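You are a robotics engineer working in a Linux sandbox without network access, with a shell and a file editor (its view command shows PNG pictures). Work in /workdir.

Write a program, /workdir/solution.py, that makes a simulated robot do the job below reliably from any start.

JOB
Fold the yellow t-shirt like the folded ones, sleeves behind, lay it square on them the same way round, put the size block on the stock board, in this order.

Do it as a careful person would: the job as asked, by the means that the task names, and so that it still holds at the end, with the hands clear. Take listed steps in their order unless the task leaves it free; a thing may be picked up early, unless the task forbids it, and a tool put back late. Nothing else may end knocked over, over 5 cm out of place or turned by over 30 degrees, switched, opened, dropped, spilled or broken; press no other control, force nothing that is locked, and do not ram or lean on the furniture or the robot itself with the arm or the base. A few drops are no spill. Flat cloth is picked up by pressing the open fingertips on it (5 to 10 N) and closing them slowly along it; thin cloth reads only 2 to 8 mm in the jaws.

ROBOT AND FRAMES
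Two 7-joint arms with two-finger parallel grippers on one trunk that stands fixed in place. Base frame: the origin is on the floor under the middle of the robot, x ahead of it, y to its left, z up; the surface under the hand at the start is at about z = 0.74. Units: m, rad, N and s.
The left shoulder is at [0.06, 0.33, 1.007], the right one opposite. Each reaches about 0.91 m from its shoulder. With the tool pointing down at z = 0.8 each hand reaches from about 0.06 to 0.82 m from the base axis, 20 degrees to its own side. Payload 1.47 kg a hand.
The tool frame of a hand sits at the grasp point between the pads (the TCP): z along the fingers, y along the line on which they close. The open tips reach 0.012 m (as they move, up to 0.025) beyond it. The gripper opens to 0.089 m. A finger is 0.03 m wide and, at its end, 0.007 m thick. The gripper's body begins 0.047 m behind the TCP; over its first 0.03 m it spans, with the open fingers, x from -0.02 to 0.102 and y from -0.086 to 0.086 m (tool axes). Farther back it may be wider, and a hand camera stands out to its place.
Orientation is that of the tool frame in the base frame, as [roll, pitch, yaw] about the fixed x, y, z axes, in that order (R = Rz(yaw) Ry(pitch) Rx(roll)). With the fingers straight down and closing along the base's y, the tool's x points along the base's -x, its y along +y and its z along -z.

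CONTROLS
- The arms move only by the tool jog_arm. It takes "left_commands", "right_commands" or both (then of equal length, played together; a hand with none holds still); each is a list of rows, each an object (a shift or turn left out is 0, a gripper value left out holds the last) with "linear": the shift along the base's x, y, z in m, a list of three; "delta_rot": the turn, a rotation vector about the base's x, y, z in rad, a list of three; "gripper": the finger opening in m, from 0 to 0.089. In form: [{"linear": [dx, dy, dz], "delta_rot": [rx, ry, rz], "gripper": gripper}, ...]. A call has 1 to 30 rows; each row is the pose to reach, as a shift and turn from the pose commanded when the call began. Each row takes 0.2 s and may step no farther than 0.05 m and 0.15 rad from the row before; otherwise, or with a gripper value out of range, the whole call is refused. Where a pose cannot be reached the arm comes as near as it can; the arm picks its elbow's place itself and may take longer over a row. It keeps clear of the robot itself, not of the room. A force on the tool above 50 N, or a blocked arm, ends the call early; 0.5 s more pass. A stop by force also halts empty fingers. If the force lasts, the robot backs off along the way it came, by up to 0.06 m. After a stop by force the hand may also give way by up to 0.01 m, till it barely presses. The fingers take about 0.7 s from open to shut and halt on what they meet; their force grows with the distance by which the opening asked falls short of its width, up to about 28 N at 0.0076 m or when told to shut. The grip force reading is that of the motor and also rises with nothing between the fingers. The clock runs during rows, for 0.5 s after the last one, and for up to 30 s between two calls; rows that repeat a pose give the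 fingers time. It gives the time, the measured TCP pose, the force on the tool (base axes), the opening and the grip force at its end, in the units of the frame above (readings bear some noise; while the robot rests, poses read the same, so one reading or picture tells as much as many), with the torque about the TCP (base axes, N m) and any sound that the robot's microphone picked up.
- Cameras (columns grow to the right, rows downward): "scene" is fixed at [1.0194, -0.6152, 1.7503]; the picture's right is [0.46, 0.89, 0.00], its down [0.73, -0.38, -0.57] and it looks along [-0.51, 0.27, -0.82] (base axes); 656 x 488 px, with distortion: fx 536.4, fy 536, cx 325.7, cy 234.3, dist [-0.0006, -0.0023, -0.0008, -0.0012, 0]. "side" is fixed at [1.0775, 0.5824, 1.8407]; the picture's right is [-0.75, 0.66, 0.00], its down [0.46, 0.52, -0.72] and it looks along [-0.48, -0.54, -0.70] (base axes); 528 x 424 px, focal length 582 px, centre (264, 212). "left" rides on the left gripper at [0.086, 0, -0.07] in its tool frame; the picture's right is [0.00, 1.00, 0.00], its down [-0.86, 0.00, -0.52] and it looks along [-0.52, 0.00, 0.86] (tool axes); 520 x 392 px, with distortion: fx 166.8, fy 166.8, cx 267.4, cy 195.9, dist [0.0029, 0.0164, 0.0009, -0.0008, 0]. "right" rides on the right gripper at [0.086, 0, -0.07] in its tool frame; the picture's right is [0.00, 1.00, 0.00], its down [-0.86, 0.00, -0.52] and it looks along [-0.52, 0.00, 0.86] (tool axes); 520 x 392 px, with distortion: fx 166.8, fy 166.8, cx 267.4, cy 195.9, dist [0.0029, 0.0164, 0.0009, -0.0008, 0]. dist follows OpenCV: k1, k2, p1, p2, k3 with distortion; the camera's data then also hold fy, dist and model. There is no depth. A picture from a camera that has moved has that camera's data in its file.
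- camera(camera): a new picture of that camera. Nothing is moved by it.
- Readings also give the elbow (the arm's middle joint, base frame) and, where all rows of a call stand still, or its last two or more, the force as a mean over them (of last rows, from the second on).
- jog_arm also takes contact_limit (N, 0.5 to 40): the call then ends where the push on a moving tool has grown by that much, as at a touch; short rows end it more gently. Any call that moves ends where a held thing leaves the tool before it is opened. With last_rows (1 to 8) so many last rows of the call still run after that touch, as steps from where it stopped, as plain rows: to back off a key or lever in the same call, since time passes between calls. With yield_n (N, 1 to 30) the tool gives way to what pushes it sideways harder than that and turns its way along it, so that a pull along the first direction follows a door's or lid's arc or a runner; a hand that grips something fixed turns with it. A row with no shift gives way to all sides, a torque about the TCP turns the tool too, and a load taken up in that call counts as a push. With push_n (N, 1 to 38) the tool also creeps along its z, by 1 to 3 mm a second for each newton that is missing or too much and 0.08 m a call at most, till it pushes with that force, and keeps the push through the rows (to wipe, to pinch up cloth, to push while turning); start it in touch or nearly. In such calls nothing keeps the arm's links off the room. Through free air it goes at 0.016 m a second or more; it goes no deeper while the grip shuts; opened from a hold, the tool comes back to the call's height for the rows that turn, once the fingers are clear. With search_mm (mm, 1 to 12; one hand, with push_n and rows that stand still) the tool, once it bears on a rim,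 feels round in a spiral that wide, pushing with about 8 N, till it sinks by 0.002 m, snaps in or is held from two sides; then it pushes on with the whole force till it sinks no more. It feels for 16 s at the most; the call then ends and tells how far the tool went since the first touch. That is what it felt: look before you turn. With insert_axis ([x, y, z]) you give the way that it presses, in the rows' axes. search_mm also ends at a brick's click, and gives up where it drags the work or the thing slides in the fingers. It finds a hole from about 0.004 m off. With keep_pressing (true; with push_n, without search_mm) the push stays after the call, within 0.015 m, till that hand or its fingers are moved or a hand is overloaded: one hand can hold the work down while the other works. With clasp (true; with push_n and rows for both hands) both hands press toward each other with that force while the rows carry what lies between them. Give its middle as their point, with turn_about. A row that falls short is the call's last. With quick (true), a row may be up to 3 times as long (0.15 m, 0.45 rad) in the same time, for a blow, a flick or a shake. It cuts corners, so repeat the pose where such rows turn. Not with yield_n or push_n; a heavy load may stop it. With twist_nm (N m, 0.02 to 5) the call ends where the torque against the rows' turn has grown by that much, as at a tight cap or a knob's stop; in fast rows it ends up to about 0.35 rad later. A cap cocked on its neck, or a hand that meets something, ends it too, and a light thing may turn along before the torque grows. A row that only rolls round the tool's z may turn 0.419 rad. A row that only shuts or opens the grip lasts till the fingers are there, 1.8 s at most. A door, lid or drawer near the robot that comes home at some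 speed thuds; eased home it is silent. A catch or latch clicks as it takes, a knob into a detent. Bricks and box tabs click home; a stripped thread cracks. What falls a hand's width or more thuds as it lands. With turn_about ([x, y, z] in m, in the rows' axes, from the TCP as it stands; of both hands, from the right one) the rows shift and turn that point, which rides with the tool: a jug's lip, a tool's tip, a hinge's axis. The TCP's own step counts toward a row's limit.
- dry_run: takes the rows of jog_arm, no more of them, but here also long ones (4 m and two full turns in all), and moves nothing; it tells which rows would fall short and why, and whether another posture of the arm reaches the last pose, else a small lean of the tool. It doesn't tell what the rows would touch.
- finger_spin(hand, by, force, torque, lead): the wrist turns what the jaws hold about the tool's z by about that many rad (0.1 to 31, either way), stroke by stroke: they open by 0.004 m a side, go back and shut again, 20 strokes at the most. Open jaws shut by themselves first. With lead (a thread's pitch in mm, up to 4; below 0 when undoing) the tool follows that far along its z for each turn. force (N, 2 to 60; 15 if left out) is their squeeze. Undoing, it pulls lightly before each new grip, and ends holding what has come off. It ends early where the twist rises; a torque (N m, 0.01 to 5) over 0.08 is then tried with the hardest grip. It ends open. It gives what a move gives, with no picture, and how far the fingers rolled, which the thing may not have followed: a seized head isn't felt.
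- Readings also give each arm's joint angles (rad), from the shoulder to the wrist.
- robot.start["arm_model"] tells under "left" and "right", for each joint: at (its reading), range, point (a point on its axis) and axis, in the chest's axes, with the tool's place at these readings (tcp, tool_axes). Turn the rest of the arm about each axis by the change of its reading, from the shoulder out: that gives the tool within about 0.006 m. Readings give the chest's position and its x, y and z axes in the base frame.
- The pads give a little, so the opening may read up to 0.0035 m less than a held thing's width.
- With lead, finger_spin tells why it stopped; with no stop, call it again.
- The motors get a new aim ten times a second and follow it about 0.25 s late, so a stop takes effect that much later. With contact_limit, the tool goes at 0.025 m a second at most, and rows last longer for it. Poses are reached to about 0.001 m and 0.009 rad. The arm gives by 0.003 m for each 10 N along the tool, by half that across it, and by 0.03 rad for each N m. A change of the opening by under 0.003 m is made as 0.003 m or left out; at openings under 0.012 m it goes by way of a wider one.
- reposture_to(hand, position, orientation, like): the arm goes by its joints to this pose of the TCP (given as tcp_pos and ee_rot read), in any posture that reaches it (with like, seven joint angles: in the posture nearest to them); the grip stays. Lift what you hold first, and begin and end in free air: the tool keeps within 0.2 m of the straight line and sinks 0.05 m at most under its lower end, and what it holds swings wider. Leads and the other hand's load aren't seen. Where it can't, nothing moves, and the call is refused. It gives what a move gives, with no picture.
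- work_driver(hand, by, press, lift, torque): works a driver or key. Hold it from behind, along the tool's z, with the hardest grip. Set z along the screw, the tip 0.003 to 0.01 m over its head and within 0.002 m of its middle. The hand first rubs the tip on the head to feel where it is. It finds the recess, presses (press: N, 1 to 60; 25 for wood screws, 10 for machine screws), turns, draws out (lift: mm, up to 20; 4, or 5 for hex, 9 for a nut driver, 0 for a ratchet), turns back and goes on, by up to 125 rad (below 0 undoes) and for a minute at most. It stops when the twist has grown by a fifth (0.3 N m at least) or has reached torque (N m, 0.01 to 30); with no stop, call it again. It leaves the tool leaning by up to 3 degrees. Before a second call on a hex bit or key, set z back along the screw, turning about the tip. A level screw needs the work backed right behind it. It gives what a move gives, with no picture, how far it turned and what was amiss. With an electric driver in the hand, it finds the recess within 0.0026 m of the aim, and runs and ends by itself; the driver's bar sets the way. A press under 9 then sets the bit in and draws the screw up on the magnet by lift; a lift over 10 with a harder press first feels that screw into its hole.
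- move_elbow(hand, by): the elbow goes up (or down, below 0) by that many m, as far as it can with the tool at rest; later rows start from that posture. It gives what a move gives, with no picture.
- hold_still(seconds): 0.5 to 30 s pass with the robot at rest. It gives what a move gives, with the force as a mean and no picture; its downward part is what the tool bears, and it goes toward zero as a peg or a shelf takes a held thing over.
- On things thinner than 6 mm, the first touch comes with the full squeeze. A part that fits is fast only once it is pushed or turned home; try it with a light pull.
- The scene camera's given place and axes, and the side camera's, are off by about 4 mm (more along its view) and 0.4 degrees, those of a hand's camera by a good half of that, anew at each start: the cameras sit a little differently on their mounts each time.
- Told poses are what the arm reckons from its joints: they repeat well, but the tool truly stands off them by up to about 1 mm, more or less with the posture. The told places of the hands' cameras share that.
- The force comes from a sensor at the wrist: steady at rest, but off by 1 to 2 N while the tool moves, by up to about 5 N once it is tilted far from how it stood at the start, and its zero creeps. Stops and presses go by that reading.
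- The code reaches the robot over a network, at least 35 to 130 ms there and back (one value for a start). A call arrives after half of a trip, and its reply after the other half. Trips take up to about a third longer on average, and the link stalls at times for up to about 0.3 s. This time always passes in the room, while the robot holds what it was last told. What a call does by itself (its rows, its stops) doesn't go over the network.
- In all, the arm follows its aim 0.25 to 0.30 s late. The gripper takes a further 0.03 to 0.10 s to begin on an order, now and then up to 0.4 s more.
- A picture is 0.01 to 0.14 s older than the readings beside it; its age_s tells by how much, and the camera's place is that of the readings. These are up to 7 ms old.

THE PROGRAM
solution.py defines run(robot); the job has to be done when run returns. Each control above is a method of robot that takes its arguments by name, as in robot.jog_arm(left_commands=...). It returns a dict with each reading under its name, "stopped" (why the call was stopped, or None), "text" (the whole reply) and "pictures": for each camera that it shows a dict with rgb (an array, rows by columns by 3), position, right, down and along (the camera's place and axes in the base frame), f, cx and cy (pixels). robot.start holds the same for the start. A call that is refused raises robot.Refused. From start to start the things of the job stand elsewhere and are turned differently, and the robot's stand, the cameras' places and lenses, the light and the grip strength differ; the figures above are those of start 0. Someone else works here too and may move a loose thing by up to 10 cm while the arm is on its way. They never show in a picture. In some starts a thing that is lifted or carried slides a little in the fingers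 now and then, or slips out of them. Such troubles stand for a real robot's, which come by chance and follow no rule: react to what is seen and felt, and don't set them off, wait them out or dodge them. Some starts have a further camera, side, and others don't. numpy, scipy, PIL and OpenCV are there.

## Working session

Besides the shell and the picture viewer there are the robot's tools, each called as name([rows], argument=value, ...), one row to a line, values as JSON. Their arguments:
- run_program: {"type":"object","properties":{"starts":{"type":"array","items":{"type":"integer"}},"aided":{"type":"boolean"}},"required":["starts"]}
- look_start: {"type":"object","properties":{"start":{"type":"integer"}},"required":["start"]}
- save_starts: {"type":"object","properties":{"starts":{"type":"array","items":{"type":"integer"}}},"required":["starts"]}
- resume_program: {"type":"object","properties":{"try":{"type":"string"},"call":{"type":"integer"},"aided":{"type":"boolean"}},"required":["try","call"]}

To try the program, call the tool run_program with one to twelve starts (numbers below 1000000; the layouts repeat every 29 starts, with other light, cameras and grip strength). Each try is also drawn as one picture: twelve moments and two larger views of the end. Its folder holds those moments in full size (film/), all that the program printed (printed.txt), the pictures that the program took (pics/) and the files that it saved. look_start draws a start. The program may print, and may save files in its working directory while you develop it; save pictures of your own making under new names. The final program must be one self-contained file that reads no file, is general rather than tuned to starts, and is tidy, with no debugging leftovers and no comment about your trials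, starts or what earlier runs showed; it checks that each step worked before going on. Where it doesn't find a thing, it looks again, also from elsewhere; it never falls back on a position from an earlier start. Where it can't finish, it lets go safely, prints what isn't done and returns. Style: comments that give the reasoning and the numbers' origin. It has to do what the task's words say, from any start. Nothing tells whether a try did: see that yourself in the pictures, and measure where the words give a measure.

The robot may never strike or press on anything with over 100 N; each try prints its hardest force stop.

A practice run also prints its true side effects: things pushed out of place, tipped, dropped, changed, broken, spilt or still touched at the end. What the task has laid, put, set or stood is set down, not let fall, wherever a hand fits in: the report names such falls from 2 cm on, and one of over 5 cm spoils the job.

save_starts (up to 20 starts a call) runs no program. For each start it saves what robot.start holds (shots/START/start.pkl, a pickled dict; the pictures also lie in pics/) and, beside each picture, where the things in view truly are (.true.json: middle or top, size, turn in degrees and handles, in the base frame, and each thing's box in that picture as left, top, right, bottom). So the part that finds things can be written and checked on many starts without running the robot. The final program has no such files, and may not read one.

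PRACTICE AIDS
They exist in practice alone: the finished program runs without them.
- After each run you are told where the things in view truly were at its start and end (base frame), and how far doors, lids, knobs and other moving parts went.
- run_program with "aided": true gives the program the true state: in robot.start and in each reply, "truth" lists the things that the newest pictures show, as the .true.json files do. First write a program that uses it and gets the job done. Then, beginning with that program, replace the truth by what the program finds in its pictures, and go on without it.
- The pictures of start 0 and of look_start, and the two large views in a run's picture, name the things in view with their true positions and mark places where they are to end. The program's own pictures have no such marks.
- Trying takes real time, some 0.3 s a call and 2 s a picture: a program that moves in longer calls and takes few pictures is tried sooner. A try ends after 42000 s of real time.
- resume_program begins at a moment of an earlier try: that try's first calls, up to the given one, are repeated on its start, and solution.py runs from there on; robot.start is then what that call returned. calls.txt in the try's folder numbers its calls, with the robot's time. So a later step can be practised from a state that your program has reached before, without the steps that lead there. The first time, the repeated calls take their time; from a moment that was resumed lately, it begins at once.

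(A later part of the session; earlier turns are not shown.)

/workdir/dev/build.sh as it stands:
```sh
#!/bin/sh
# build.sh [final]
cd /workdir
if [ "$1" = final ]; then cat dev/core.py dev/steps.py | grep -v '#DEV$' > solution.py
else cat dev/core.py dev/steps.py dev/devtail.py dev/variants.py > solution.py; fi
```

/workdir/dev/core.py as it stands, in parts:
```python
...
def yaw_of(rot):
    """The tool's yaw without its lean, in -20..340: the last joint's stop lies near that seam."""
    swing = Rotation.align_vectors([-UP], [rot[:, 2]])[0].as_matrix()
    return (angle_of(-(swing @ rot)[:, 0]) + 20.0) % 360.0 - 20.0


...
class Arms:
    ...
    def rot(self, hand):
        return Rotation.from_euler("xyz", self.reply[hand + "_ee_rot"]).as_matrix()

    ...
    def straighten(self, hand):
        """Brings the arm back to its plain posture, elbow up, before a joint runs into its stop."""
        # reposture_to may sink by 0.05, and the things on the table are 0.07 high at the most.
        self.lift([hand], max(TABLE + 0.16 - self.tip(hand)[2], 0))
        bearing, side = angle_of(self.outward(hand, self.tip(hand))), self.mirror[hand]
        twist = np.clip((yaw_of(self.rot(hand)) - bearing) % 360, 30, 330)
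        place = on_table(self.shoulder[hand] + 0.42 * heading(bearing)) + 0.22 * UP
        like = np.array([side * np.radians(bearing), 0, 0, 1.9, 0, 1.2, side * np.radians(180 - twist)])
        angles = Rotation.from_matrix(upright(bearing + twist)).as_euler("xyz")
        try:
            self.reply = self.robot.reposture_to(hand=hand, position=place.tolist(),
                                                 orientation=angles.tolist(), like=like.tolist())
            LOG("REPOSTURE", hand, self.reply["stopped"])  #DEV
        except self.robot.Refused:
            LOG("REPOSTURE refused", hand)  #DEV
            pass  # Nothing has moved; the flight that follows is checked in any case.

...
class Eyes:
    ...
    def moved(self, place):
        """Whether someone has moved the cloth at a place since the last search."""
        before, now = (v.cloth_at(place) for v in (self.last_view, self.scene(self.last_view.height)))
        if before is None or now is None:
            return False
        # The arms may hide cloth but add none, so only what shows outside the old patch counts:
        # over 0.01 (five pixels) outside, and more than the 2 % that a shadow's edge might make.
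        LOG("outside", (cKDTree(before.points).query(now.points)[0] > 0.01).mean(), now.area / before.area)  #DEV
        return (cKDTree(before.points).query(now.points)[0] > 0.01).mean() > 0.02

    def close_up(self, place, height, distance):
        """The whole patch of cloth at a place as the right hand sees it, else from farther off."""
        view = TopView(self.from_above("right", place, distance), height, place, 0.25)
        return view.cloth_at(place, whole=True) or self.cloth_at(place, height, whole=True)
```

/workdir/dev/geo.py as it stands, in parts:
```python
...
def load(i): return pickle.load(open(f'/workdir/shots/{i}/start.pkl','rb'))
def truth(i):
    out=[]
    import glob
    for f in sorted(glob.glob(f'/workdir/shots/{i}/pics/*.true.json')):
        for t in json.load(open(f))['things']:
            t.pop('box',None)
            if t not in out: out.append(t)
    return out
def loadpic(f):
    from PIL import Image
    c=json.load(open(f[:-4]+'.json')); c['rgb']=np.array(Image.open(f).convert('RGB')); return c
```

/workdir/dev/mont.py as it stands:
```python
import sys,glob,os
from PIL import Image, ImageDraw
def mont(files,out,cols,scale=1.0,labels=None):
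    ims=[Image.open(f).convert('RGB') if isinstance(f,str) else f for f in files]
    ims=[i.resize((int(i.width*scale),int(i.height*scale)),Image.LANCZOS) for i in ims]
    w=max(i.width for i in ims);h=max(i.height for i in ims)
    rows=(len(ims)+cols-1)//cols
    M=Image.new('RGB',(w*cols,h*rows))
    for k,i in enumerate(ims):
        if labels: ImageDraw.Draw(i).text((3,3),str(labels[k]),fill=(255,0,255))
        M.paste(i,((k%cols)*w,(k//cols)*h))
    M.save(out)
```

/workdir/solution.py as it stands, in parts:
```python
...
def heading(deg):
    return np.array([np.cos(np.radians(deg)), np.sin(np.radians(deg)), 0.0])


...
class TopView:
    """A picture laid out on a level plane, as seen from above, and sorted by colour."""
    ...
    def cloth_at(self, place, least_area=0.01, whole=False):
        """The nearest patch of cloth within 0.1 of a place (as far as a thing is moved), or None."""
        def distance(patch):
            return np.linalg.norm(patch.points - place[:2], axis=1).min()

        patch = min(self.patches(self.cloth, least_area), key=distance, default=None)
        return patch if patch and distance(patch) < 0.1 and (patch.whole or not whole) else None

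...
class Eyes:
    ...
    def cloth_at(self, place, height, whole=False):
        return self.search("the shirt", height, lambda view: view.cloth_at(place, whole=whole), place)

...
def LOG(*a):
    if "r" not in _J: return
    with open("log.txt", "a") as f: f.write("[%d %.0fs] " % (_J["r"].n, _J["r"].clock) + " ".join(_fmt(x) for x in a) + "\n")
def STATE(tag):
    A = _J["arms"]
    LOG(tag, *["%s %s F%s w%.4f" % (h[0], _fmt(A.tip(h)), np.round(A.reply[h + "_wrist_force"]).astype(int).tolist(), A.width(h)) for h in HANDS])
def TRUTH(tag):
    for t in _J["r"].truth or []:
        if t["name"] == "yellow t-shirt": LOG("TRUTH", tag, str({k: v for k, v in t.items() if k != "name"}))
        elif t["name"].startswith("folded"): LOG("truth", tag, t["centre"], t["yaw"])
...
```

View /workdir/dev/m2.png

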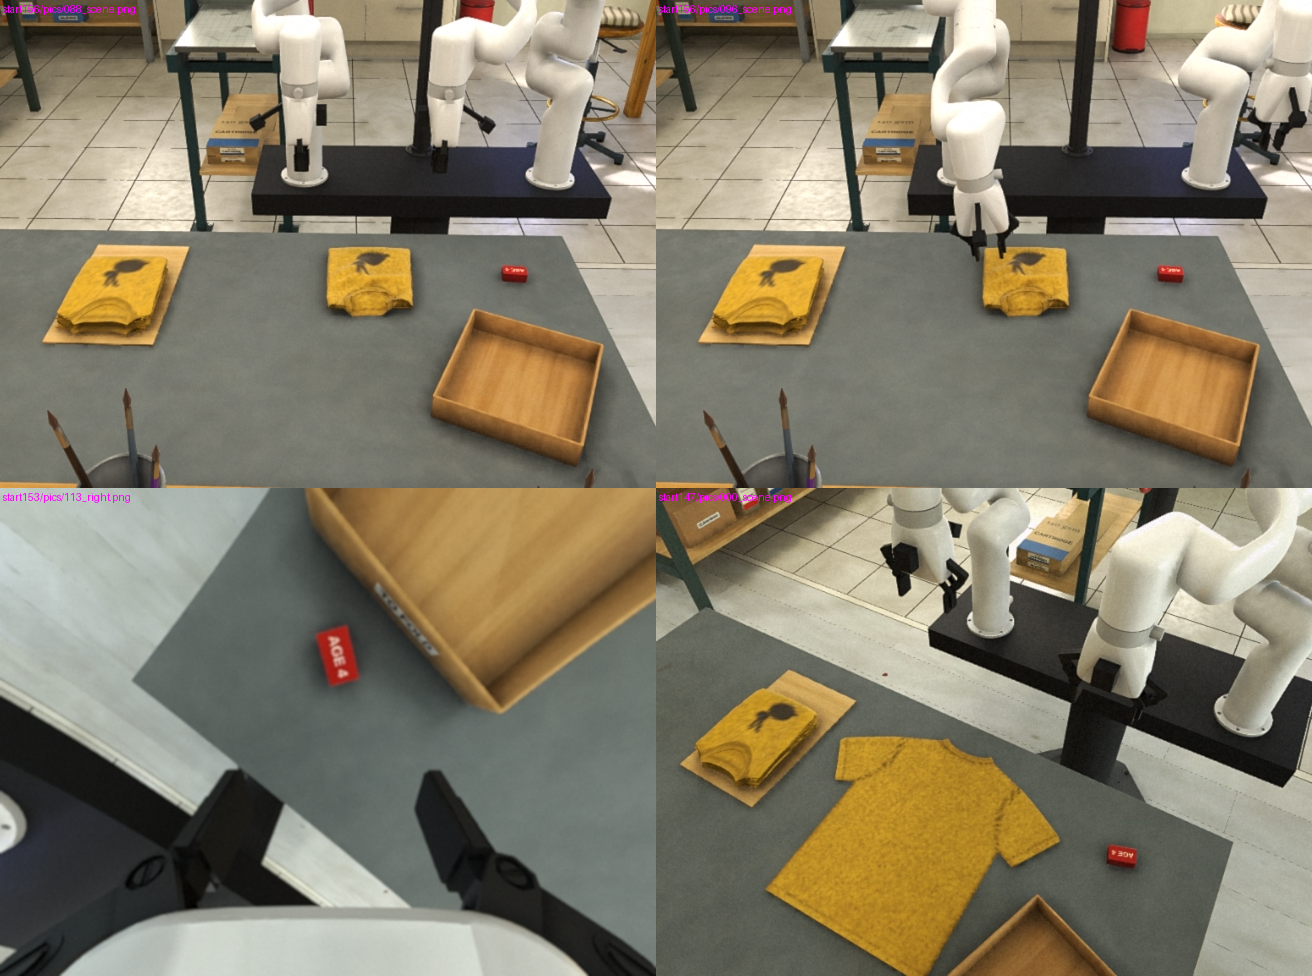

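```bash
cd /workdir && python3 - <<'E'
import sys,glob,pickle,os; sys.path.insert(0,'dev')
import numpy as np
for d in sorted(glob.glob('shots/*/start.pkl'),key=lambda f:int(f.split('/')[1])):
    S=pickle.load(open(d,'rb')); n=int(d.split('/')[1]); out=[]
    for h,y in(('left',.33),('right',-.33)):
        p=S[h+'_tcp_pos']; b=np.degrees(np.arctan2(p[1]-y,p[0]-.06)); q=S[h+'_joint angles']; side=np.sign(S['arm_model'][h]['axis'][0][2])
        out.append('%s b%4d exp%4d j1%5.1f j5%5.1f'%(h[0],b,b+180-side*np.degrees(q[6]),q[0],q[4]))
    print('%3d/%2d'%(n,n%29),' | '.join(out))
print(S['arm_model']['right']['range'])
E
grep -l ASTRAY runs/01[2367]_*/log.txt
```

```text
  0/ 0 l b -42 exp   0 j1  0.6 j5  0.0 | r b -19 exp  22 j1 -1.1 j5  0.4
  1/ 1 l b -40 exp   1 j1  0.5 j5 -0.0 | r b  -7 exp  24 j1 -1.2 j5  0.4
  2/ 2 l b -30 exp   0 j1  0.5 j5  0.0 | r b  -3 exp  19 j1 -1.0 j5  0.4
  3/ 3 l b -40 exp   1 j1  0.4 j5 -0.0 | r b -19 exp  14 j1 -1.3 j5  0.3
  4/ 4 l b -47 exp   0 j1  0.6 j5 -0.0 | r b -19 exp  16 j1 -1.1 j5  0.3
  5/ 5 l b -33 exp   5 j1  0.2 j5 -0.1 | r b -15 exp  13 j1 -1.2 j5  0.3
  6/ 6 l b -34 exp   6 j1  0.3 j5 -0.2 | r b   0 exp  27 j1 -1.1 j5  0.5
  7/ 7 l b -35 exp   4 j1  0.3 j5 -0.1 | r b -27 exp  11 j1 -1.3 j5  0.2
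  8/ 8 l b -35 exp   5 j1  0.3 j5 -0.2 | r b -13 exp  15 j1 -1.2 j5  0.3
  9/ 9 l b -38 exp   1 j1  0.4 j5 -0.0 | r b -22 exp  10 j1 -1.1 j5  0.2
 10/10 l b -44 exp   0 j1  0.7 j5 -0.0 | r b -22 exp   9 j1 -1.2 j5  0.2
 11/11 l b -38 exp   1 j1  0.4 j5 -0.0 | r b -19 exp  14 j1 -1.3 j5  0.3
 12/12 l b -39 exp   1 j1  0.5 j5 -0.0 | r b  -5 exp  19 j1 -1.0 j5  0.4
 13/13 l b -41 exp   2 j1  0.5 j5 -0.1 | r b -27 exp   9 j1 -1.2 j5  0.2
 14/14 l b -38 exp   2 j1  0.4 j5 -0.1 | r b -28 exp  11 j1 -1.1 j5  0.2
 15/15 l b -41 exp   1 j1  0.5 j5 -0.0 | r b -20 exp  17 j1 -1.4 j5  0.3
 16/16 l b -34 exp   5 j1  0.3 j5 -0.2 | r b -15 exp  13 j1 -1.3 j5  0.3
 17/17 l b -47 exp   0 j1  0.6 j5 -0.0 | r b -18 exp  14 j1 -1.3 j5  0.3
 18/18 l b -42 exp   1 j1  0.6 j5 -0.0 | r b -19 exp  23 j1 -1.0 j5  0.4
 19/19 l b -39 exp   1 j1  0.5 j5 -0.0 | r b -18 exp  17 j1 -1.1 j5  0.3
 20/20 l b -40 exp   2 j1  0.4 j5 -0.1 | r b -26 exp  11 j1 -1.3 j5  0.2
 21/21 l b -33 exp   6 j1  0.2 j5 -0.2 | r b -16 exp  13 j1 -1.3 j5  0.3
 22/22 l b -39 exp   1 j1  0.5 j5 -0.0 | r b -27 exp  12 j1 -1.1 j5  0.2
 23/23 l b -42 exp   0 j1  0.7 j5 -0.0 | r b -16 exp  13 j1 -1.3 j5  0.3
 24/24 l b -42 exp   1 j1  0.6 j5 -0.0 | r b -25 exp  13 j1 -1.3 j5  0.3
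 25/25 l b -29 exp   1 j1  0.1 j5 -0.0 | r b  12 exp 331 j1  1.3 j5 -0.5
 26/26 l b -47 exp   0 j1  0.7 j5 -0.0 | r b -18 exp  18 j1 -1.3 j5  0.3
 27/27 l b -40 exp   1 j1  0.5 j5 -0.0 | r b -17 exp  18 j1 -1.1 j5  0.3
 28/28 l b -38 exp   3 j1  0.5 j5 -0.1 | r b -18 exp  17 j1 -1.4 j5  0.4
100/13 l b -40 exp   2 j1  0.4 j5 -0.1 | r b -17 exp  13 j1 -1.3 j5  0.3
101/14 l b -33 exp   6 j1  0.2 j5 -0.2 | r b -16 exp  14 j1 -1.3 j5  0.3
102/15 l b -49 exp   0 j1  0.8 j5 -0.0 | r b -27 exp  15 j1 -1.1 j5  0.3
103/16 l b -40 exp   2 j1  0.4 j5 -0.1 | r b  -4 exp  22 j1 -1.0 j5  0.4
104/17 l b -38 exp   1 j1  0.4 j5 -0.0 | r b -25 exp  14 j1 -1.1 j5  0.3
105/18 l b -48 exp   0 j1  0.8 j5 -0.0 | r b -13 exp  21 j1 -1.1 j5  0.3
106/19 l b -41 exp   2 j1  0.5 j5 -0.1 | r b -19 exp  17 j1 -1.4 j5  0.3
107/20 l b -40 exp   2 j1  0.4 j5 -0.1 | r b -30 exp   6 j1 -1.0 j5  0.1
108/21 l b -42 exp   0 j1  0.6 j5  0.0 | r b -10 exp  15 j1 -1.1 j5  0.3
109/22 l b -32 exp   7 j1  0.2 j5 -0.2 | r b -20 exp   8 j1 -1.2 j5  0.2
110/23 l b -37 exp   2 j1  0.4 j5 -0.1 | r b -23 exp  17 j1 -1.4 j5  0.3
111/24 l b -34 exp   4 j1  0.3 j5 -0.1 | r b -19 exp  13 j1 -1.3 j5  0.3
112/25 l b -35 exp   0 j1  0.4 j5 -0.0 | r b   6 exp 339 j1  1.1 j5 -0.4
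113/26 l b -41 exp   1 j1  0.6 j5 -0.0 | r b -31 exp   8 j1 -1.0 j5  0.2
114/27 l b -35 exp   0 j1  0.4 j5 -0.0 | r b -15 exp  15 j1 -1.4 j5  0.3
115/28 l b -42 exp   1 j1  0.6 j5 -0.0 | r b -21 exp  15 j1 -1.3 j5  0.3
116/ 0 l b -42 exp   1 j1  0.6 j5 -0.0 | r b -21 exp  10 j1 -1.1 j5  0.2
117/ 1 l b -39 exp   0 j1  0.5 j5 -0.0 | r b  -6 exp 332 j1  1.4 j5 -0.6
118/ 2 l b -34 exp   0 j1  0.5 j5 -0.0 | r b -13 exp  13 j1 -1.2 j5  0.3
119/ 3 l b -39 exp   1 j1  0.4 j5 -0.0 | r b -18 exp  12 j1 -1.3 j5  0.3
[[-3.05433, 3.05433], [-2.02458, 2.05949], [-3.05433, 3.05433], [-0.05236, 3.15905], [-3.05433, 3.05433], [-1.65806, 3.10669], [-3.05433, 3.05433]]
runs/012_start30/log.txt
runs/012_start67/log.txt
runs/012_start70/log.txt
runs/013_start84/log.txt
runs/017_start147/log.txt
```

```bash
cd /workdir && cat > dev/movedtest.py <<'E'
import sys,glob,importlib.util; sys.path.insert(0,'/workdir/dev')
from geo import *
from scipy.spatial import cKDTree
sp=importlib.util.spec_from_file_location('sol','/workdir/solution.py'); m=importlib.util.module_from_spec(sp); sp.loader.exec_module(m)
for d in sorted(glob.glob('/workdir/runs/017_start*')):
    st=int(d.split('start')[1]); fs=sorted(glob.glob(d+'/pics/*_scene.png')); y=[t for t in truth(st%29) if t['name']=='yellow t-shirt'][0]['centre'][1]
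    # scene pictures: 0 start,1 shirt,2 edge,3 pile,4 chk,5 look,6 chk,7 look,8 chk,9 drag,10 look,11 chk,12 look,13 chk,14 look,15 chk,16 look,17 chk,18 drag,19 look,20 chk
    out=[];mv=[]
    for a,b,h,p in((3,4,.04,(.63,y)),(5,6,.003,(.63,y)),(7,8,.003,(.63,y)),(10,11,.004,(.48,y)),(12,13,.006,(.48,y)),(14,15,.006,(.56,y)),(16,17,.006,(.6,y+.1)),(19,20,.012,(.53,y+.1))):
        A,B=(m.TopView(loadpic(fs[k]),h,(0.62,-0.25),(0.42,0.72),0.002).cloth_at(np.array(p)) for k in(a,b))
        T=cKDTree(A.points); out.append((T.query(B.outline)[0]>0.01).mean())
        mv.append(min((T.query(B.outline+0.025*m.heading(k)[:2])[0]>0.01).mean() for k in range(0,360,45)))
    print(st,np.round(out,3),'| shifted 25 mm, least:',np.round(mv,2))
E
python3 dev/movedtest.py
```

```text
145 [0.005 0.    0.    0.    0.002 0.    0.    0.   ] | shifted 25 mm, least: [0.14 0.21 0.3  0.09 0.11 0.14 0.17 0.12]
146 [0. 0. 0. 0. 0. 0. 0. 0.] | shifted 25 mm, least: [0.13 0.1  0.3  0.16 0.16 0.13 0.17 0.22]
147 [0. 0. 0. 0. 0. 0. 0. 0.] | shifted 25 mm, least: [0.1  0.1  0.3  0.09 0.11 0.13 0.16 0.27]
149 [0. 0. 0. 0. 0. 0. 0. 0.] | shifted 25 mm, least: [0.11 0.24 0.3  0.03 0.07 0.15 0.17 0.24]
152 [0. 0. 0. 0. 0. 0. 0. 0.] | shifted 25 mm, least: [0.17 0.18 0.3  0.03 0.13 0.09 0.17 0.21]
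153 [0.    0.    0.    0.    0.    0.006 0.    0.   ] | shifted 25 mm, least: [0.22 0.21 0.31 0.17 0.16 0.15 0.17 0.27]
154 [0. 0. 0. 0. 0. 0. 0. 0.] | shifted 25 mm, least: [0.11 0.09 0.29 0.1  0.12 0.1  0.15 0.26]
156 [0. 0. 0. 0. 0. 0. 0. 0.] | shifted 25 mm, least: [0.15 0.21 0.3  0.1  0.11 0.16 0.16 0.26]
163 [0. 0. 0. 0. 0. 0. 0. 0.] | shifted 25 mm, least: [0.06 0.17 0.3  0.04 0.   0.12 0.13 0.14]
165 [0. 0. 0. 0. 0. 0. 0. 0.] | shifted 25 mm, least: [0.13 0.15 0.3  0.14 0.1  0.14 0.17 0.24]
167 [0. 0. 0. 0. 0. 0. 0. 0.] | shifted 25 mm, least: [0.15 0.19 0.3  0.1  0.13 0.15 0.17 0.21]
169 [0. 0. 0. 0. 0. 0. 0. 0.] | shifted 25 mm, least: [0.2  0.2  0.3  0.03 0.09 0.16 0.17 0.24]
```

```bash
cd /workdir && python3 - <<'E'
def rep(old,new):
    global s
    assert s.count(old)==1,old
    s=s.replace(old,new)
p='dev/core.py'; s=open(p).read()
i=s.index("        # The arms may hide cloth but add none"); j=s.index("    def close_up(")
s=s[:i]+'''        # The arms may hide cloth but add none, so only outline that lies over 0.01 (five pixels)
        # outside the old patch counts. Even the strip's short end is three times the 5 % asked.
        LOG("outside", (cKDTree(before.points).query(now.outline)[0] > 0.01).mean(), now.area / before.area)  #DEV
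        return (cKDTree(before.points).query(now.outline)[0] > 0.01).mean() > 0.05

'''+s[j:]
rep("""        twist = np.clip((yaw_of(self.rot(hand)) - bearing) % 360, 30, 330)
""","""        # Within a quarter turn of its mid-range, the wrist's yaw is well clear of yaw_of's seam.
        twist = np.clip((yaw_of(self.rot(hand)) - bearing) % 360, 90, 270)
""")
open(p,'w').write(s)
E
sh dev/build.sh final; awk '{ if (length($0)>104) print FILENAME": "FNR": "length($0) }' solution.py; grep -c "DEV\|LOG(\|STATE(\|TRUTH\|truth" solution.py; python3 dev/fake.py 25 117 2 2>&1 | cut -c1-170; python3 dev/faults.py 14 | grep -E "moved|none" | cut -c1-150; cp solution.py dev/final_018.py
```

```text
0
== start 25
   FAKE: reposture right [ 0.23  0.    0.    1.9   0.    1.2  -1.57] [ 0.23 -0.15  0.    2.23  0.    1.07 -1.57] 0.0
   FAKE: block left at [ 0.504 -0.551] 0.76
   bin {}
   sim time 173 calls 110 cloth-pile [-0.    -0.006]
== start 117
   FAKE: reposture right [-0.16  0.    0.    1.9   0.    1.2   1.57] [-0.16 -0.15  0.    2.23 -0.    1.07  1.57] 0.0
   FAKE: block left at [ 0.502 -0.679] 0.76
   bin {}
   sim time 174 calls 110 cloth-pile [-0.004 -0.003]
== start 2
   FAKE: reposture right [-0.08  0.    0.    1.9   0.    1.2   1.57] [-0.08 -0.15 -0.    2.23 -0.    1.07  1.57] 0.0
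   FAKE: block left at [ 0.505 -0.559] 0.76
   bin {}
   sim time 172 calls 110 cloth-pile [-0.001 -0.006]
none    run                          ()       hit 0 calls 110 box [-0.122 -0.117] [0.121 0.111] []
moved   slide                        (1,)     hit 1 calls 114 box [-0.123 -0.117] [0.121 0.11 ] []
moved   fold_side+hover              (1,)     hit 1 calls 123 box [-0.123 -0.118] [0.121 0.112] []
moved   fold_side+hover              (2,)     hit 1 calls 116 box [-0.123 -0.116] [0.123 0.112] []
moved   fold_half+hover              (1,)     hit 1 calls 123 box [-0.122 -0.117] [0.122 0.111] []
moved   turn_strip                   (1,)     hit 1 calls 114 box [-0.124 -0.116] [0.121 0.111] []
moved   carry+hover                  (1,)     hit 1 calls 118 box [-0.122 -0.117] [0.121 0.111] []
```

run_program(starts=[216,222,226,228,230,229,213,215,218,220,204,206])

```text
start 216: the program ran to its end; ended at 182 s after 110 calls; force stops 0; side effects: none; picture: runs/018_start216/film.png
truly, at the start (base frame, m): yellow t-shirt middle [0.619, -0.255, 0.742], its own corners (two of the hem, then the upper outer ends) [[0.845, -0.081, 0.742], [0.857, -0.413, 0.742], [0.513, -0.512, 0.743], [0.495, -0.007, 0.742]], the middle of its top edge [0.417, -0.262, 0.742], 100% lying open; size block middle [0.512, 0.136, 0.751], turned -95.0 degrees; stock board top [0.58, -0.665, 0.745], turned -90.0 degrees; folded yellow t-shirt middle [0.616, -0.663, 0.776], turned -89.0 degrees; stock board middle [0.58, -0.665, 0.742], turned -90.0 degrees; folded yellow t-shirt middle [0.623, -0.668, 0.755], turned -91.0 degrees
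truly, at the end (base frame, m): yellow t-shirt middle [0.61, -0.665, 0.798], its own corners (two of the hem, then the upper outer ends) [[0.702, -0.633, 0.797], [0.704, -0.698, 0.797], [0.645, -0.682, 0.792], [0.635, -0.705, 0.805]], the middle of its top edge [0.72, -0.654, 0.79], 28% lying open; size block middle [0.458, -0.667, 0.756], turned -179.0 degrees; stock board top [0.58, -0.665, 0.745], turned -90.0 degrees

start 222: the program ran to its end; ended at 188 s after 110 calls; force stops 0; side effects: none; picture: runs/018_start222/film.png
truly, at the start (base frame, m): yellow t-shirt middle [0.619, -0.255, 0.742], its own corners (two of the hem, then the upper outer ends) [[0.859, -0.1, 0.742], [0.843, -0.432, 0.742], [0.492, -0.501, 0.743], [0.517, 0.003, 0.742]], the middle of its top edge [0.417, -0.245, 0.742], 100% lying open; size block middle [0.49, 0.164, 0.751], turned -60.0 degrees; stock board top [0.58, -0.665, 0.745], turned -90.0 degrees; folded yellow t-shirt middle [0.616, -0.663, 0.776], turned -89.0 degrees; stock board middle [0.58, -0.665, 0.742], turned -90.0 degrees; folded yellow t-shirt middle [0.623, -0.668, 0.755], turned -91.0 degrees; plywood shirt bin middle [0.804, 0.112, 0.765], turned -78.0 degrees
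truly, at the end (base frame, m): yellow t-shirt middle [0.607, -0.667, 0.797], its own corners (two of the hem, then the upper outer ends) [[0.696, -0.635, 0.797], [0.699, -0.7, 0.802], [0.648, -0.63, 0.796], [0.636, -0.701, 0.803]], the middle of its top edge [0.715, -0.66, 0.788], 28% lying open; size block middle [0.454, -0.645, 0.756], turned -179.0 degrees

start 226: the program ran to its end; ended at 206 s after 118 calls; force stops 0; side effects: none; picture: runs/018_start226/film.png
truly, at the start (base frame, m): yellow t-shirt middle [0.619, -0.254, 0.742], its own corners (two of the hem, then the upper outer ends) [[0.88, -0.138, 0.742], [0.812, -0.464, 0.742], [0.455, -0.477, 0.743], [0.558, 0.017, 0.742]], the middle of its top edge [0.421, -0.212, 0.742], 100% lying open; size block middle [0.487, 0.132, 0.751], turned -63.0 degrees; stock board top [0.576, -0.681, 0.745], turned -90.0 degrees; folded yellow t-shirt middle [0.612, -0.68, 0.776], turned -89.0 degrees; stock board middle [0.576, -0.681, 0.742], turned -90.0 degrees; folded yellow t-shirt middle [0.62, -0.684, 0.755], turned -90.0 degrees; plywood shirt bin middle [0.789, 0.107, 0.765], turned -82.0 degrees
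truly, at the end (base frame, m): yellow t-shirt middle [0.608, -0.683, 0.798], its own corners (two of the hem, then the upper outer ends) [[0.695, -0.656, 0.796], [0.692, -0.708, 0.801], [0.631, -0.76, 0.796], [0.641, -0.709, 0.804]], the middle of its top edge [0.72, -0.682, 0.788], 28% lying open; size block middle [0.452, -0.686, 0.756], turned -179.0 degrees; stock board top [0.576, -0.681, 0.745], turned -90.0 degrees

start 228: the program ran to its end; ended at 183 s after 109 calls; force stops 0; side effects: none; picture: runs/018_start228/film.png
truly, at the start (base frame, m): yellow t-shirt middle [0.669, -0.156, 0.742], its own corners (two of the hem, then the upper outer ends) [[0.877, 0.039, 0.742], [0.921, -0.291, 0.742], [0.588, -0.421, 0.743], [0.523, 0.08, 0.742]], the middle of its top edge [0.468, -0.182, 0.742], 100% lying open; size block middle [0.528, 0.252, 0.751], turned -64.0 degrees; stock board top [0.63, -0.565, 0.745], turned -90.0 degrees
truly, at the end (base frame, m): yellow t-shirt middle [0.654, -0.565, 0.797], its own corners (two of the hem, then the upper outer ends) [[0.752, -0.523, 0.797], [0.75, -0.595, 0.806], [0.687, -0.522, 0.796], [0.688, -0.597, 0.803]], the middle of its top edge [0.758, -0.565, 0.794], 27% lying open; size block middle [0.505, -0.569, 0.756], turned -179.0 degrees; stock board top [0.63, -0.565, 0.745], turned -90.0 degrees; stock board middle [0.63, -0.565, 0.742], turned -90.0 degrees; folded yellow t-shirt middle [0.666, -0.563, 0.776], turned -89.0 degrees

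start 230: the program ran to its end; ended at 182 s after 110 calls; force stops 0; side effects: none; picture: runs/018_start230/film.png
truly, at the start (base frame, m): yellow t-shirt middle [0.669, -0.255, 0.742], its own corners (two of the hem, then the upper outer ends) [[0.904, -0.092, 0.742], [0.898, -0.425, 0.742], [0.55, -0.505, 0.743], [0.559, -0.001, 0.742]], the middle of its top edge [0.467, -0.252, 0.742], 100% lying open; size block middle [0.544, 0.118, 0.751], turned -62.0 degrees; stock board top [0.626, -0.668, 0.745], turned -87.0 degrees; folded yellow t-shirt middle [0.661, -0.665, 0.776], turned -87.0 degrees; stock board middle [0.626, -0.668, 0.742], turned -87.0 degrees; folded yellow t-shirt middle [0.671, -0.667, 0.755], turned -88.0 degrees; plywood shirt bin middle [0.821, 0.089, 0.765], turned -104.0 degrees
truly, at the end (base frame, m): yellow t-shirt middle [0.654, -0.672, 0.797], its own corners (two of the hem, then the upper outer ends) [[0.731, -0.652, 0.795], [0.739, -0.704, 0.797], [0.691, -0.639, 0.8], [0.683, -0.686, 0.797]], the middle of its top edge [0.766, -0.678, 0.788], 29% lying open; size block middle [0.504, -0.681, 0.756], turned -176.0 degrees; stock board top [0.626, -0.668, 0.745], turned -87.0 degrees
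Not done well: an edge of the shirt is 0.028 m off the pile's.

start 229: the program ran to its end; ended at 190 s after 110 calls; force stops 0; side effects: none; picture: runs/018_start229/film.png
truly, at the start (base frame, m): yellow t-shirt middle [0.619, -0.355, 0.742], its own corners (two of the hem, then the upper outer ends) [[0.838, -0.172, 0.742], [0.863, -0.504, 0.742], [0.524, -0.616, 0.743], [0.485, -0.112, 0.742]], the middle of its top edge [0.417, -0.371, 0.742], 100% lying open; size block middle [0.509, 0.042, 0.751], turned -86.0 degrees; stock board top [0.58, -0.765, 0.745], turned -90.0 degrees; plywood shirt bin middle [0.73, 0.015, 0.765], turned -100.0 degrees
truly, at the end (base frame, m): yellow t-shirt middle [0.603, -0.764, 0.798], its own corners (two of the hem, then the upper outer ends) [[0.692, -0.743, 0.796], [0.69, -0.79, 0.8], [0.637, -0.723, 0.798], [0.629, -0.807, 0.801]], the middle of its top edge [0.71, -0.764, 0.79], 28% lying open; size block middle [0.456, -0.766, 0.756], turned -89.0 degrees

start 213: the program ran to its end; ended at 232 s after 138 calls; force stops 0; side effects: none; picture: runs/018_start213/film.png
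truly, at the start (base frame, m): yellow t-shirt middle [0.582, -0.354, 0.742], its own corners (two of the hem, then the upper outer ends) [[0.382, -0.558, 0.742], [0.325, -0.23, 0.742], [0.652, -0.086, 0.743], [0.738, -0.583, 0.742]], the middle of its top edge [0.781, -0.319, 0.742], 100% lying open; size block middle [0.441, 0.012, 0.751], turned -83.0 degrees; stock board top [0.526, -0.807, 0.745], turned -84.0 degrees; plywood shirt bin middle [0.708, 0.049, 0.765], turned -88.0 degrees; folded yellow t-shirt middle [0.561, -0.801, 0.776], turned -83.0 degrees; stock board middle [0.526, -0.807, 0.742], turned -84.0 degrees; folded yellow t-shirt middle [0.571, -0.8, 0.755], turned -84.0 degrees
truly, at the end (base frame, m): yellow t-shirt middle [0.554, -0.804, 0.797], its own corners (two of the hem, then the upper outer ends) [[0.641, -0.752, 0.796], [0.647, -0.826, 0.796], [0.582, -0.765, 0.794], [0.59, -0.849, 0.8]], the middle of its top edge [0.666, -0.793, 0.788], 28% lying open; size block middle [0.403, -0.831, 0.756], turned -82.0 degrees; stock board top [0.526, -0.807, 0.745], turned -84.0 degrees

start 215: the program ran to its end; ended at 185 s after 110 calls; force stops 0; side effects: none; picture: runs/018_start215/film.png
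truly, at the start (base frame, m): yellow t-shirt middle [0.669, -0.256, 0.742], its own corners (two of the hem, then the upper outer ends) [[0.877, -0.061, 0.742], [0.921, -0.391, 0.742], [0.588, -0.521, 0.743], [0.523, -0.02, 0.742]], the middle of its top edge [0.468, -0.282, 0.742], 100% lying open; size block middle [0.526, 0.132, 0.751], turned -96.0 degrees; stock board top [0.63, -0.665, 0.745], turned -90.0 degrees; plywood shirt bin middle [0.773, 0.104, 0.765], turned -76.0 degrees
truly, at the end (base frame, m): yellow t-shirt middle [0.655, -0.662, 0.797], its own corners (two of the hem, then the upper outer ends) [[0.746, -0.618, 0.797], [0.74, -0.701, 0.794], [0.687, -0.626, 0.795], [0.678, -0.7, 0.798]], the middle of its top edge [0.766, -0.659, 0.788], 28% lying open; size block middle [0.507, -0.677, 0.756], turned -179.0 degrees; stock board top [0.63, -0.665, 0.745], turned -90.0 degrees

start 218: the program ran to its end; ended at 186 s after 110 calls; force stops 0; side effects: none; picture: runs/018_start218/film.png
truly, at the start (base frame, m): yellow t-shirt middle [0.582, -0.354, 0.742], its own corners (two of the hem, then the upper outer ends) [[0.389, -0.564, 0.742], [0.321, -0.238, 0.742], [0.643, -0.083, 0.743], [0.746, -0.578, 0.742]], the middle of its top edge [0.78, -0.313, 0.742], 100% lying open; size block middle [0.433, 0.05, 0.751], turned -86.0 degrees; stock board top [0.526, -0.784, 0.745], turned -85.0 degrees; plywood shirt bin middle [0.68, 0.055, 0.765], turned -90.0 degrees
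truly, at the end (base frame, m): yellow t-shirt middle [0.559, -0.782, 0.797], its own corners (two of the hem, then the upper outer ends) [[0.651, -0.723, 0.797], [0.652, -0.811, 0.796], [0.599, -0.774, 0.791], [0.589, -0.821, 0.799]], the middle of its top edge [0.669, -0.767, 0.789], 29% lying open; size block middle [0.404, -0.797, 0.756], turned -174.0 degrees; stock board top [0.526, -0.784, 0.745], turned -85.0 degrees

start 220: the program ran to its end; ended at 202 s after 112 calls; force stops 0; side effects: none; picture: runs/018_start220/film.png
truly, at the start (base frame, m): yellow t-shirt middle [0.619, -0.306, 0.742], its own corners (two of the hem, then the upper outer ends) [[0.823, -0.106, 0.742], [0.874, -0.435, 0.742], [0.545, -0.573, 0.743], [0.467, -0.074, 0.742]], the middle of its top edge [0.419, -0.337, 0.742], 100% lying open; size block middle [0.503, 0.111, 0.751], turned -61.0 degrees; stock board top [0.58, -0.715, 0.745], turned -90.0 degrees; plywood shirt bin middle [0.708, 0.08, 0.765], turned -85.0 degrees
truly, at the end (base frame, m): yellow t-shirt middle [0.605, -0.711, 0.798], its own corners (two of the hem, then the upper outer ends) [[0.695, -0.693, 0.799], [0.695, -0.743, 0.801], [0.638, -0.671, 0.798], [0.629, -0.758, 0.801]], the middle of its top edge [0.712, -0.709, 0.789], 27% lying open; size block middle [0.46, -0.716, 0.756], turned -89.0 degrees

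start 204: the program ran to its end; ended at 207 s after 125 calls; force stops 0; side effects: none; picture: runs/018_start204/film.png
truly, at the start (base frame, m): yellow t-shirt middle [0.669, -0.206, 0.742], its own corners (two of the hem, then the upper outer ends) [[0.866, 0.001, 0.742], [0.928, -0.326, 0.742], [0.604, -0.476, 0.743], [0.509, 0.02, 0.742]], the middle of its top edge [0.47, -0.244, 0.742], 100% lying open; size block middle [0.554, 0.147, 0.751], turned -57.0 degrees; stock board top [0.626, -0.653, 0.745], turned -78.0 degrees; folded yellow t-shirt middle [0.661, -0.643, 0.776], turned -77.0 degrees; stock board middle [0.626, -0.653, 0.742], turned -78.0 degrees; folded yellow t-shirt middle [0.67, -0.64, 0.755], turned -78.0 degrees
truly, at the end (base frame, m): yellow t-shirt middle [0.649, -0.647, 0.797], its own corners (two of the hem, then the upper outer ends) [[0.732, -0.591, 0.796], [0.74, -0.657, 0.796], [0.675, -0.595, 0.797], [0.684, -0.68, 0.802]], the middle of its top edge [0.754, -0.626, 0.788], 28% lying open; size block middle [0.507, -0.684, 0.756], turned -167.0 degrees; stock board top [0.626, -0.653, 0.745], turned -78.0 degrees

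start 206: the program ran to its end; ended at 190 s after 110 calls; force stops 0; side effects: none; picture: runs/018_start206/film.png
truly, at the start (base frame, m): yellow t-shirt middle [0.632, -0.255, 0.742], its own corners (two of the hem, then the upper outer ends) [[0.397, -0.418, 0.742], [0.403, -0.085, 0.742], [0.751, -0.005, 0.743], [0.743, -0.509, 0.742]], the middle of its top edge [0.834, -0.258, 0.742], 100% lying open; size block middle [0.517, 0.131, 0.751], turned -114.0 degrees; stock board top [0.58, -0.665, 0.745], turned -90.0 degrees; folded yellow t-shirt middle [0.616, -0.663, 0.776], turned -89.0 degrees; stock board middle [0.58, -0.665, 0.742], turned -90.0 degrees; folded yellow t-shirt middle [0.623, -0.668, 0.755], turned -91.0 degrees
truly, at the end (base frame, m): yellow t-shirt middle [0.603, -0.665, 0.797], its own corners (two of the hem, then the upper outer ends) [[0.686, -0.629, 0.795], [0.692, -0.693, 0.796], [0.624, -0.616, 0.795], [0.641, -0.708, 0.801]], the middle of its top edge [0.716, -0.664, 0.788], 28% lying open; size block middle [0.455, -0.667, 0.756], turned -89.0 degrees; stock board top [0.58, -0.665, 0.745], turned -90.0 degrees
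```

```bash
cd /workdir && python3 dev/onpile.py 018 216 222 226 228 230 229 213 215 218 220 204 206; for s in 216 222 226 228 230 229 213 215 218 220 204 206; do echo "$s: $(cat runs/018_start$s/printed.txt) $(ls runs/018_start$s/pics | grep png | tail -n +4 | sed 's/[0-9]*_//; s/.png//' | cut -c1 | tr -d '\n') $(grep -c reposture runs/018_start$s/calls.txt)"; done; ls runs/018_start230
```

```text
216:  ssssrsssslrssslrsssssslrsssrrsrrsrrr 1
222:  ssssrsssslrssslrsssssslrsssrrsrrsrrr 1
226:  ssssrsssslrssslrsssssslrsssrrsrrsrrsrrr 2
228:  ssssrsssslrssslrsssssslrsssrrsrrsrrr 1
230: Not done well: an edge of the shirt is 0.028 m off the pile's. ssssrsssslrssslrsssssslrsssrrsrrsrrr 1
229:  ssssrsssslrssslrsssssslrsssrrsrrsrrr 1
213:  ssssrsssslrssslrsssssslrsssrrsrrsrrrsrrrsrrr 2
215:  ssssrsssslrssslrsssssslrsssrrsrrsrrr 1
218:  ssssrsssslrssslrsssssslrsssrrsrrsrrr 1
220:  ssssrsssslrssslrsssssslrsssrrsrrsrrr 2
204:  ssssrsssslrssslrsssssslrsssrrsrrsrrrsrrr 2
206:  ssssrsssslrssslrsssssslrsssrrsrrsrrr 1
calls.txt
film
film.png
pics
printed.txt
solution.py
```

View /workdir/dev/m2.png

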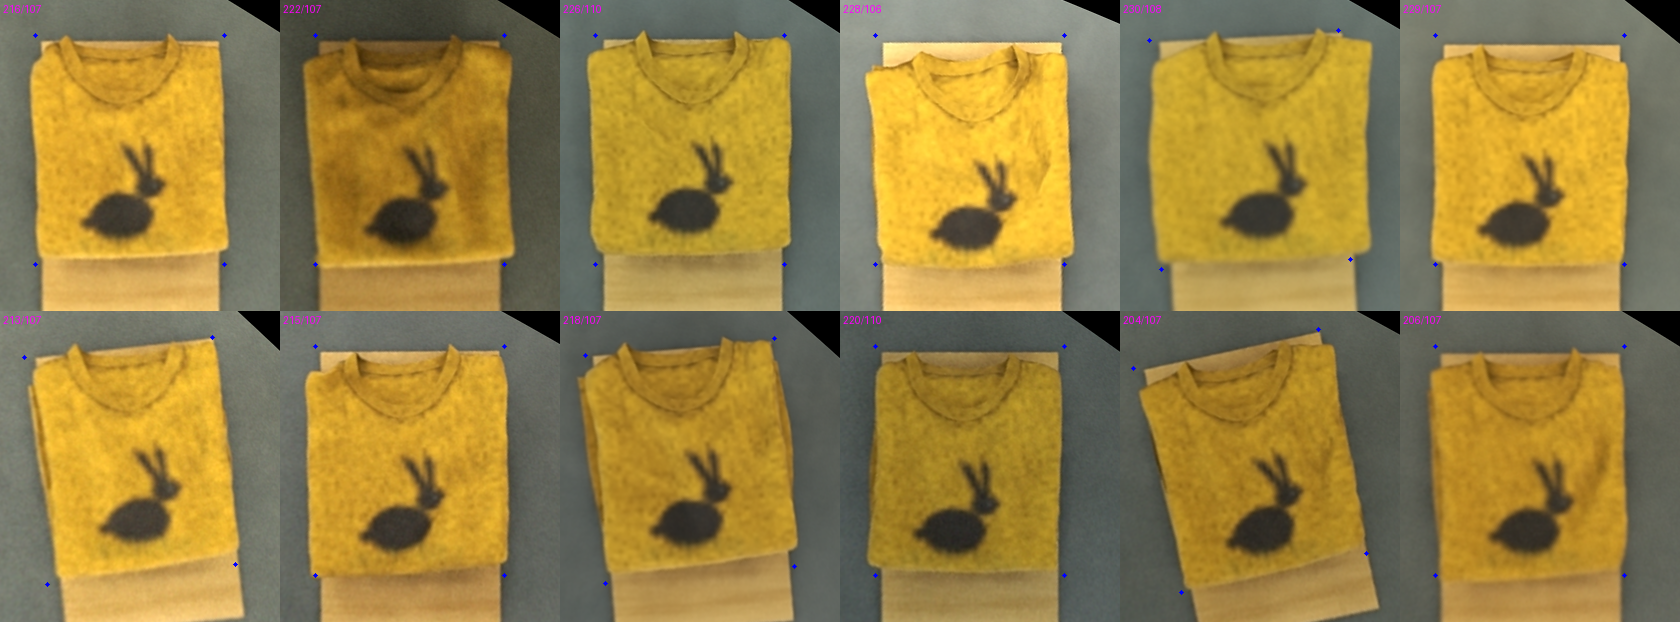

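```bash
cd /workdir && BOX="(0.26,0.98,-0.33,0.33)" RES=0.0017 COLS=4 python3 dev/sv.py 018 scene 7,9,10,12,14,16,18,19 230 && cp dev/m2.png dev/m3.png && BUNDLE=1 python3 dev/onpile.py 018 216 222 226 228 230 229 213 215 218 220 204 206
```

```text
(no output)
```

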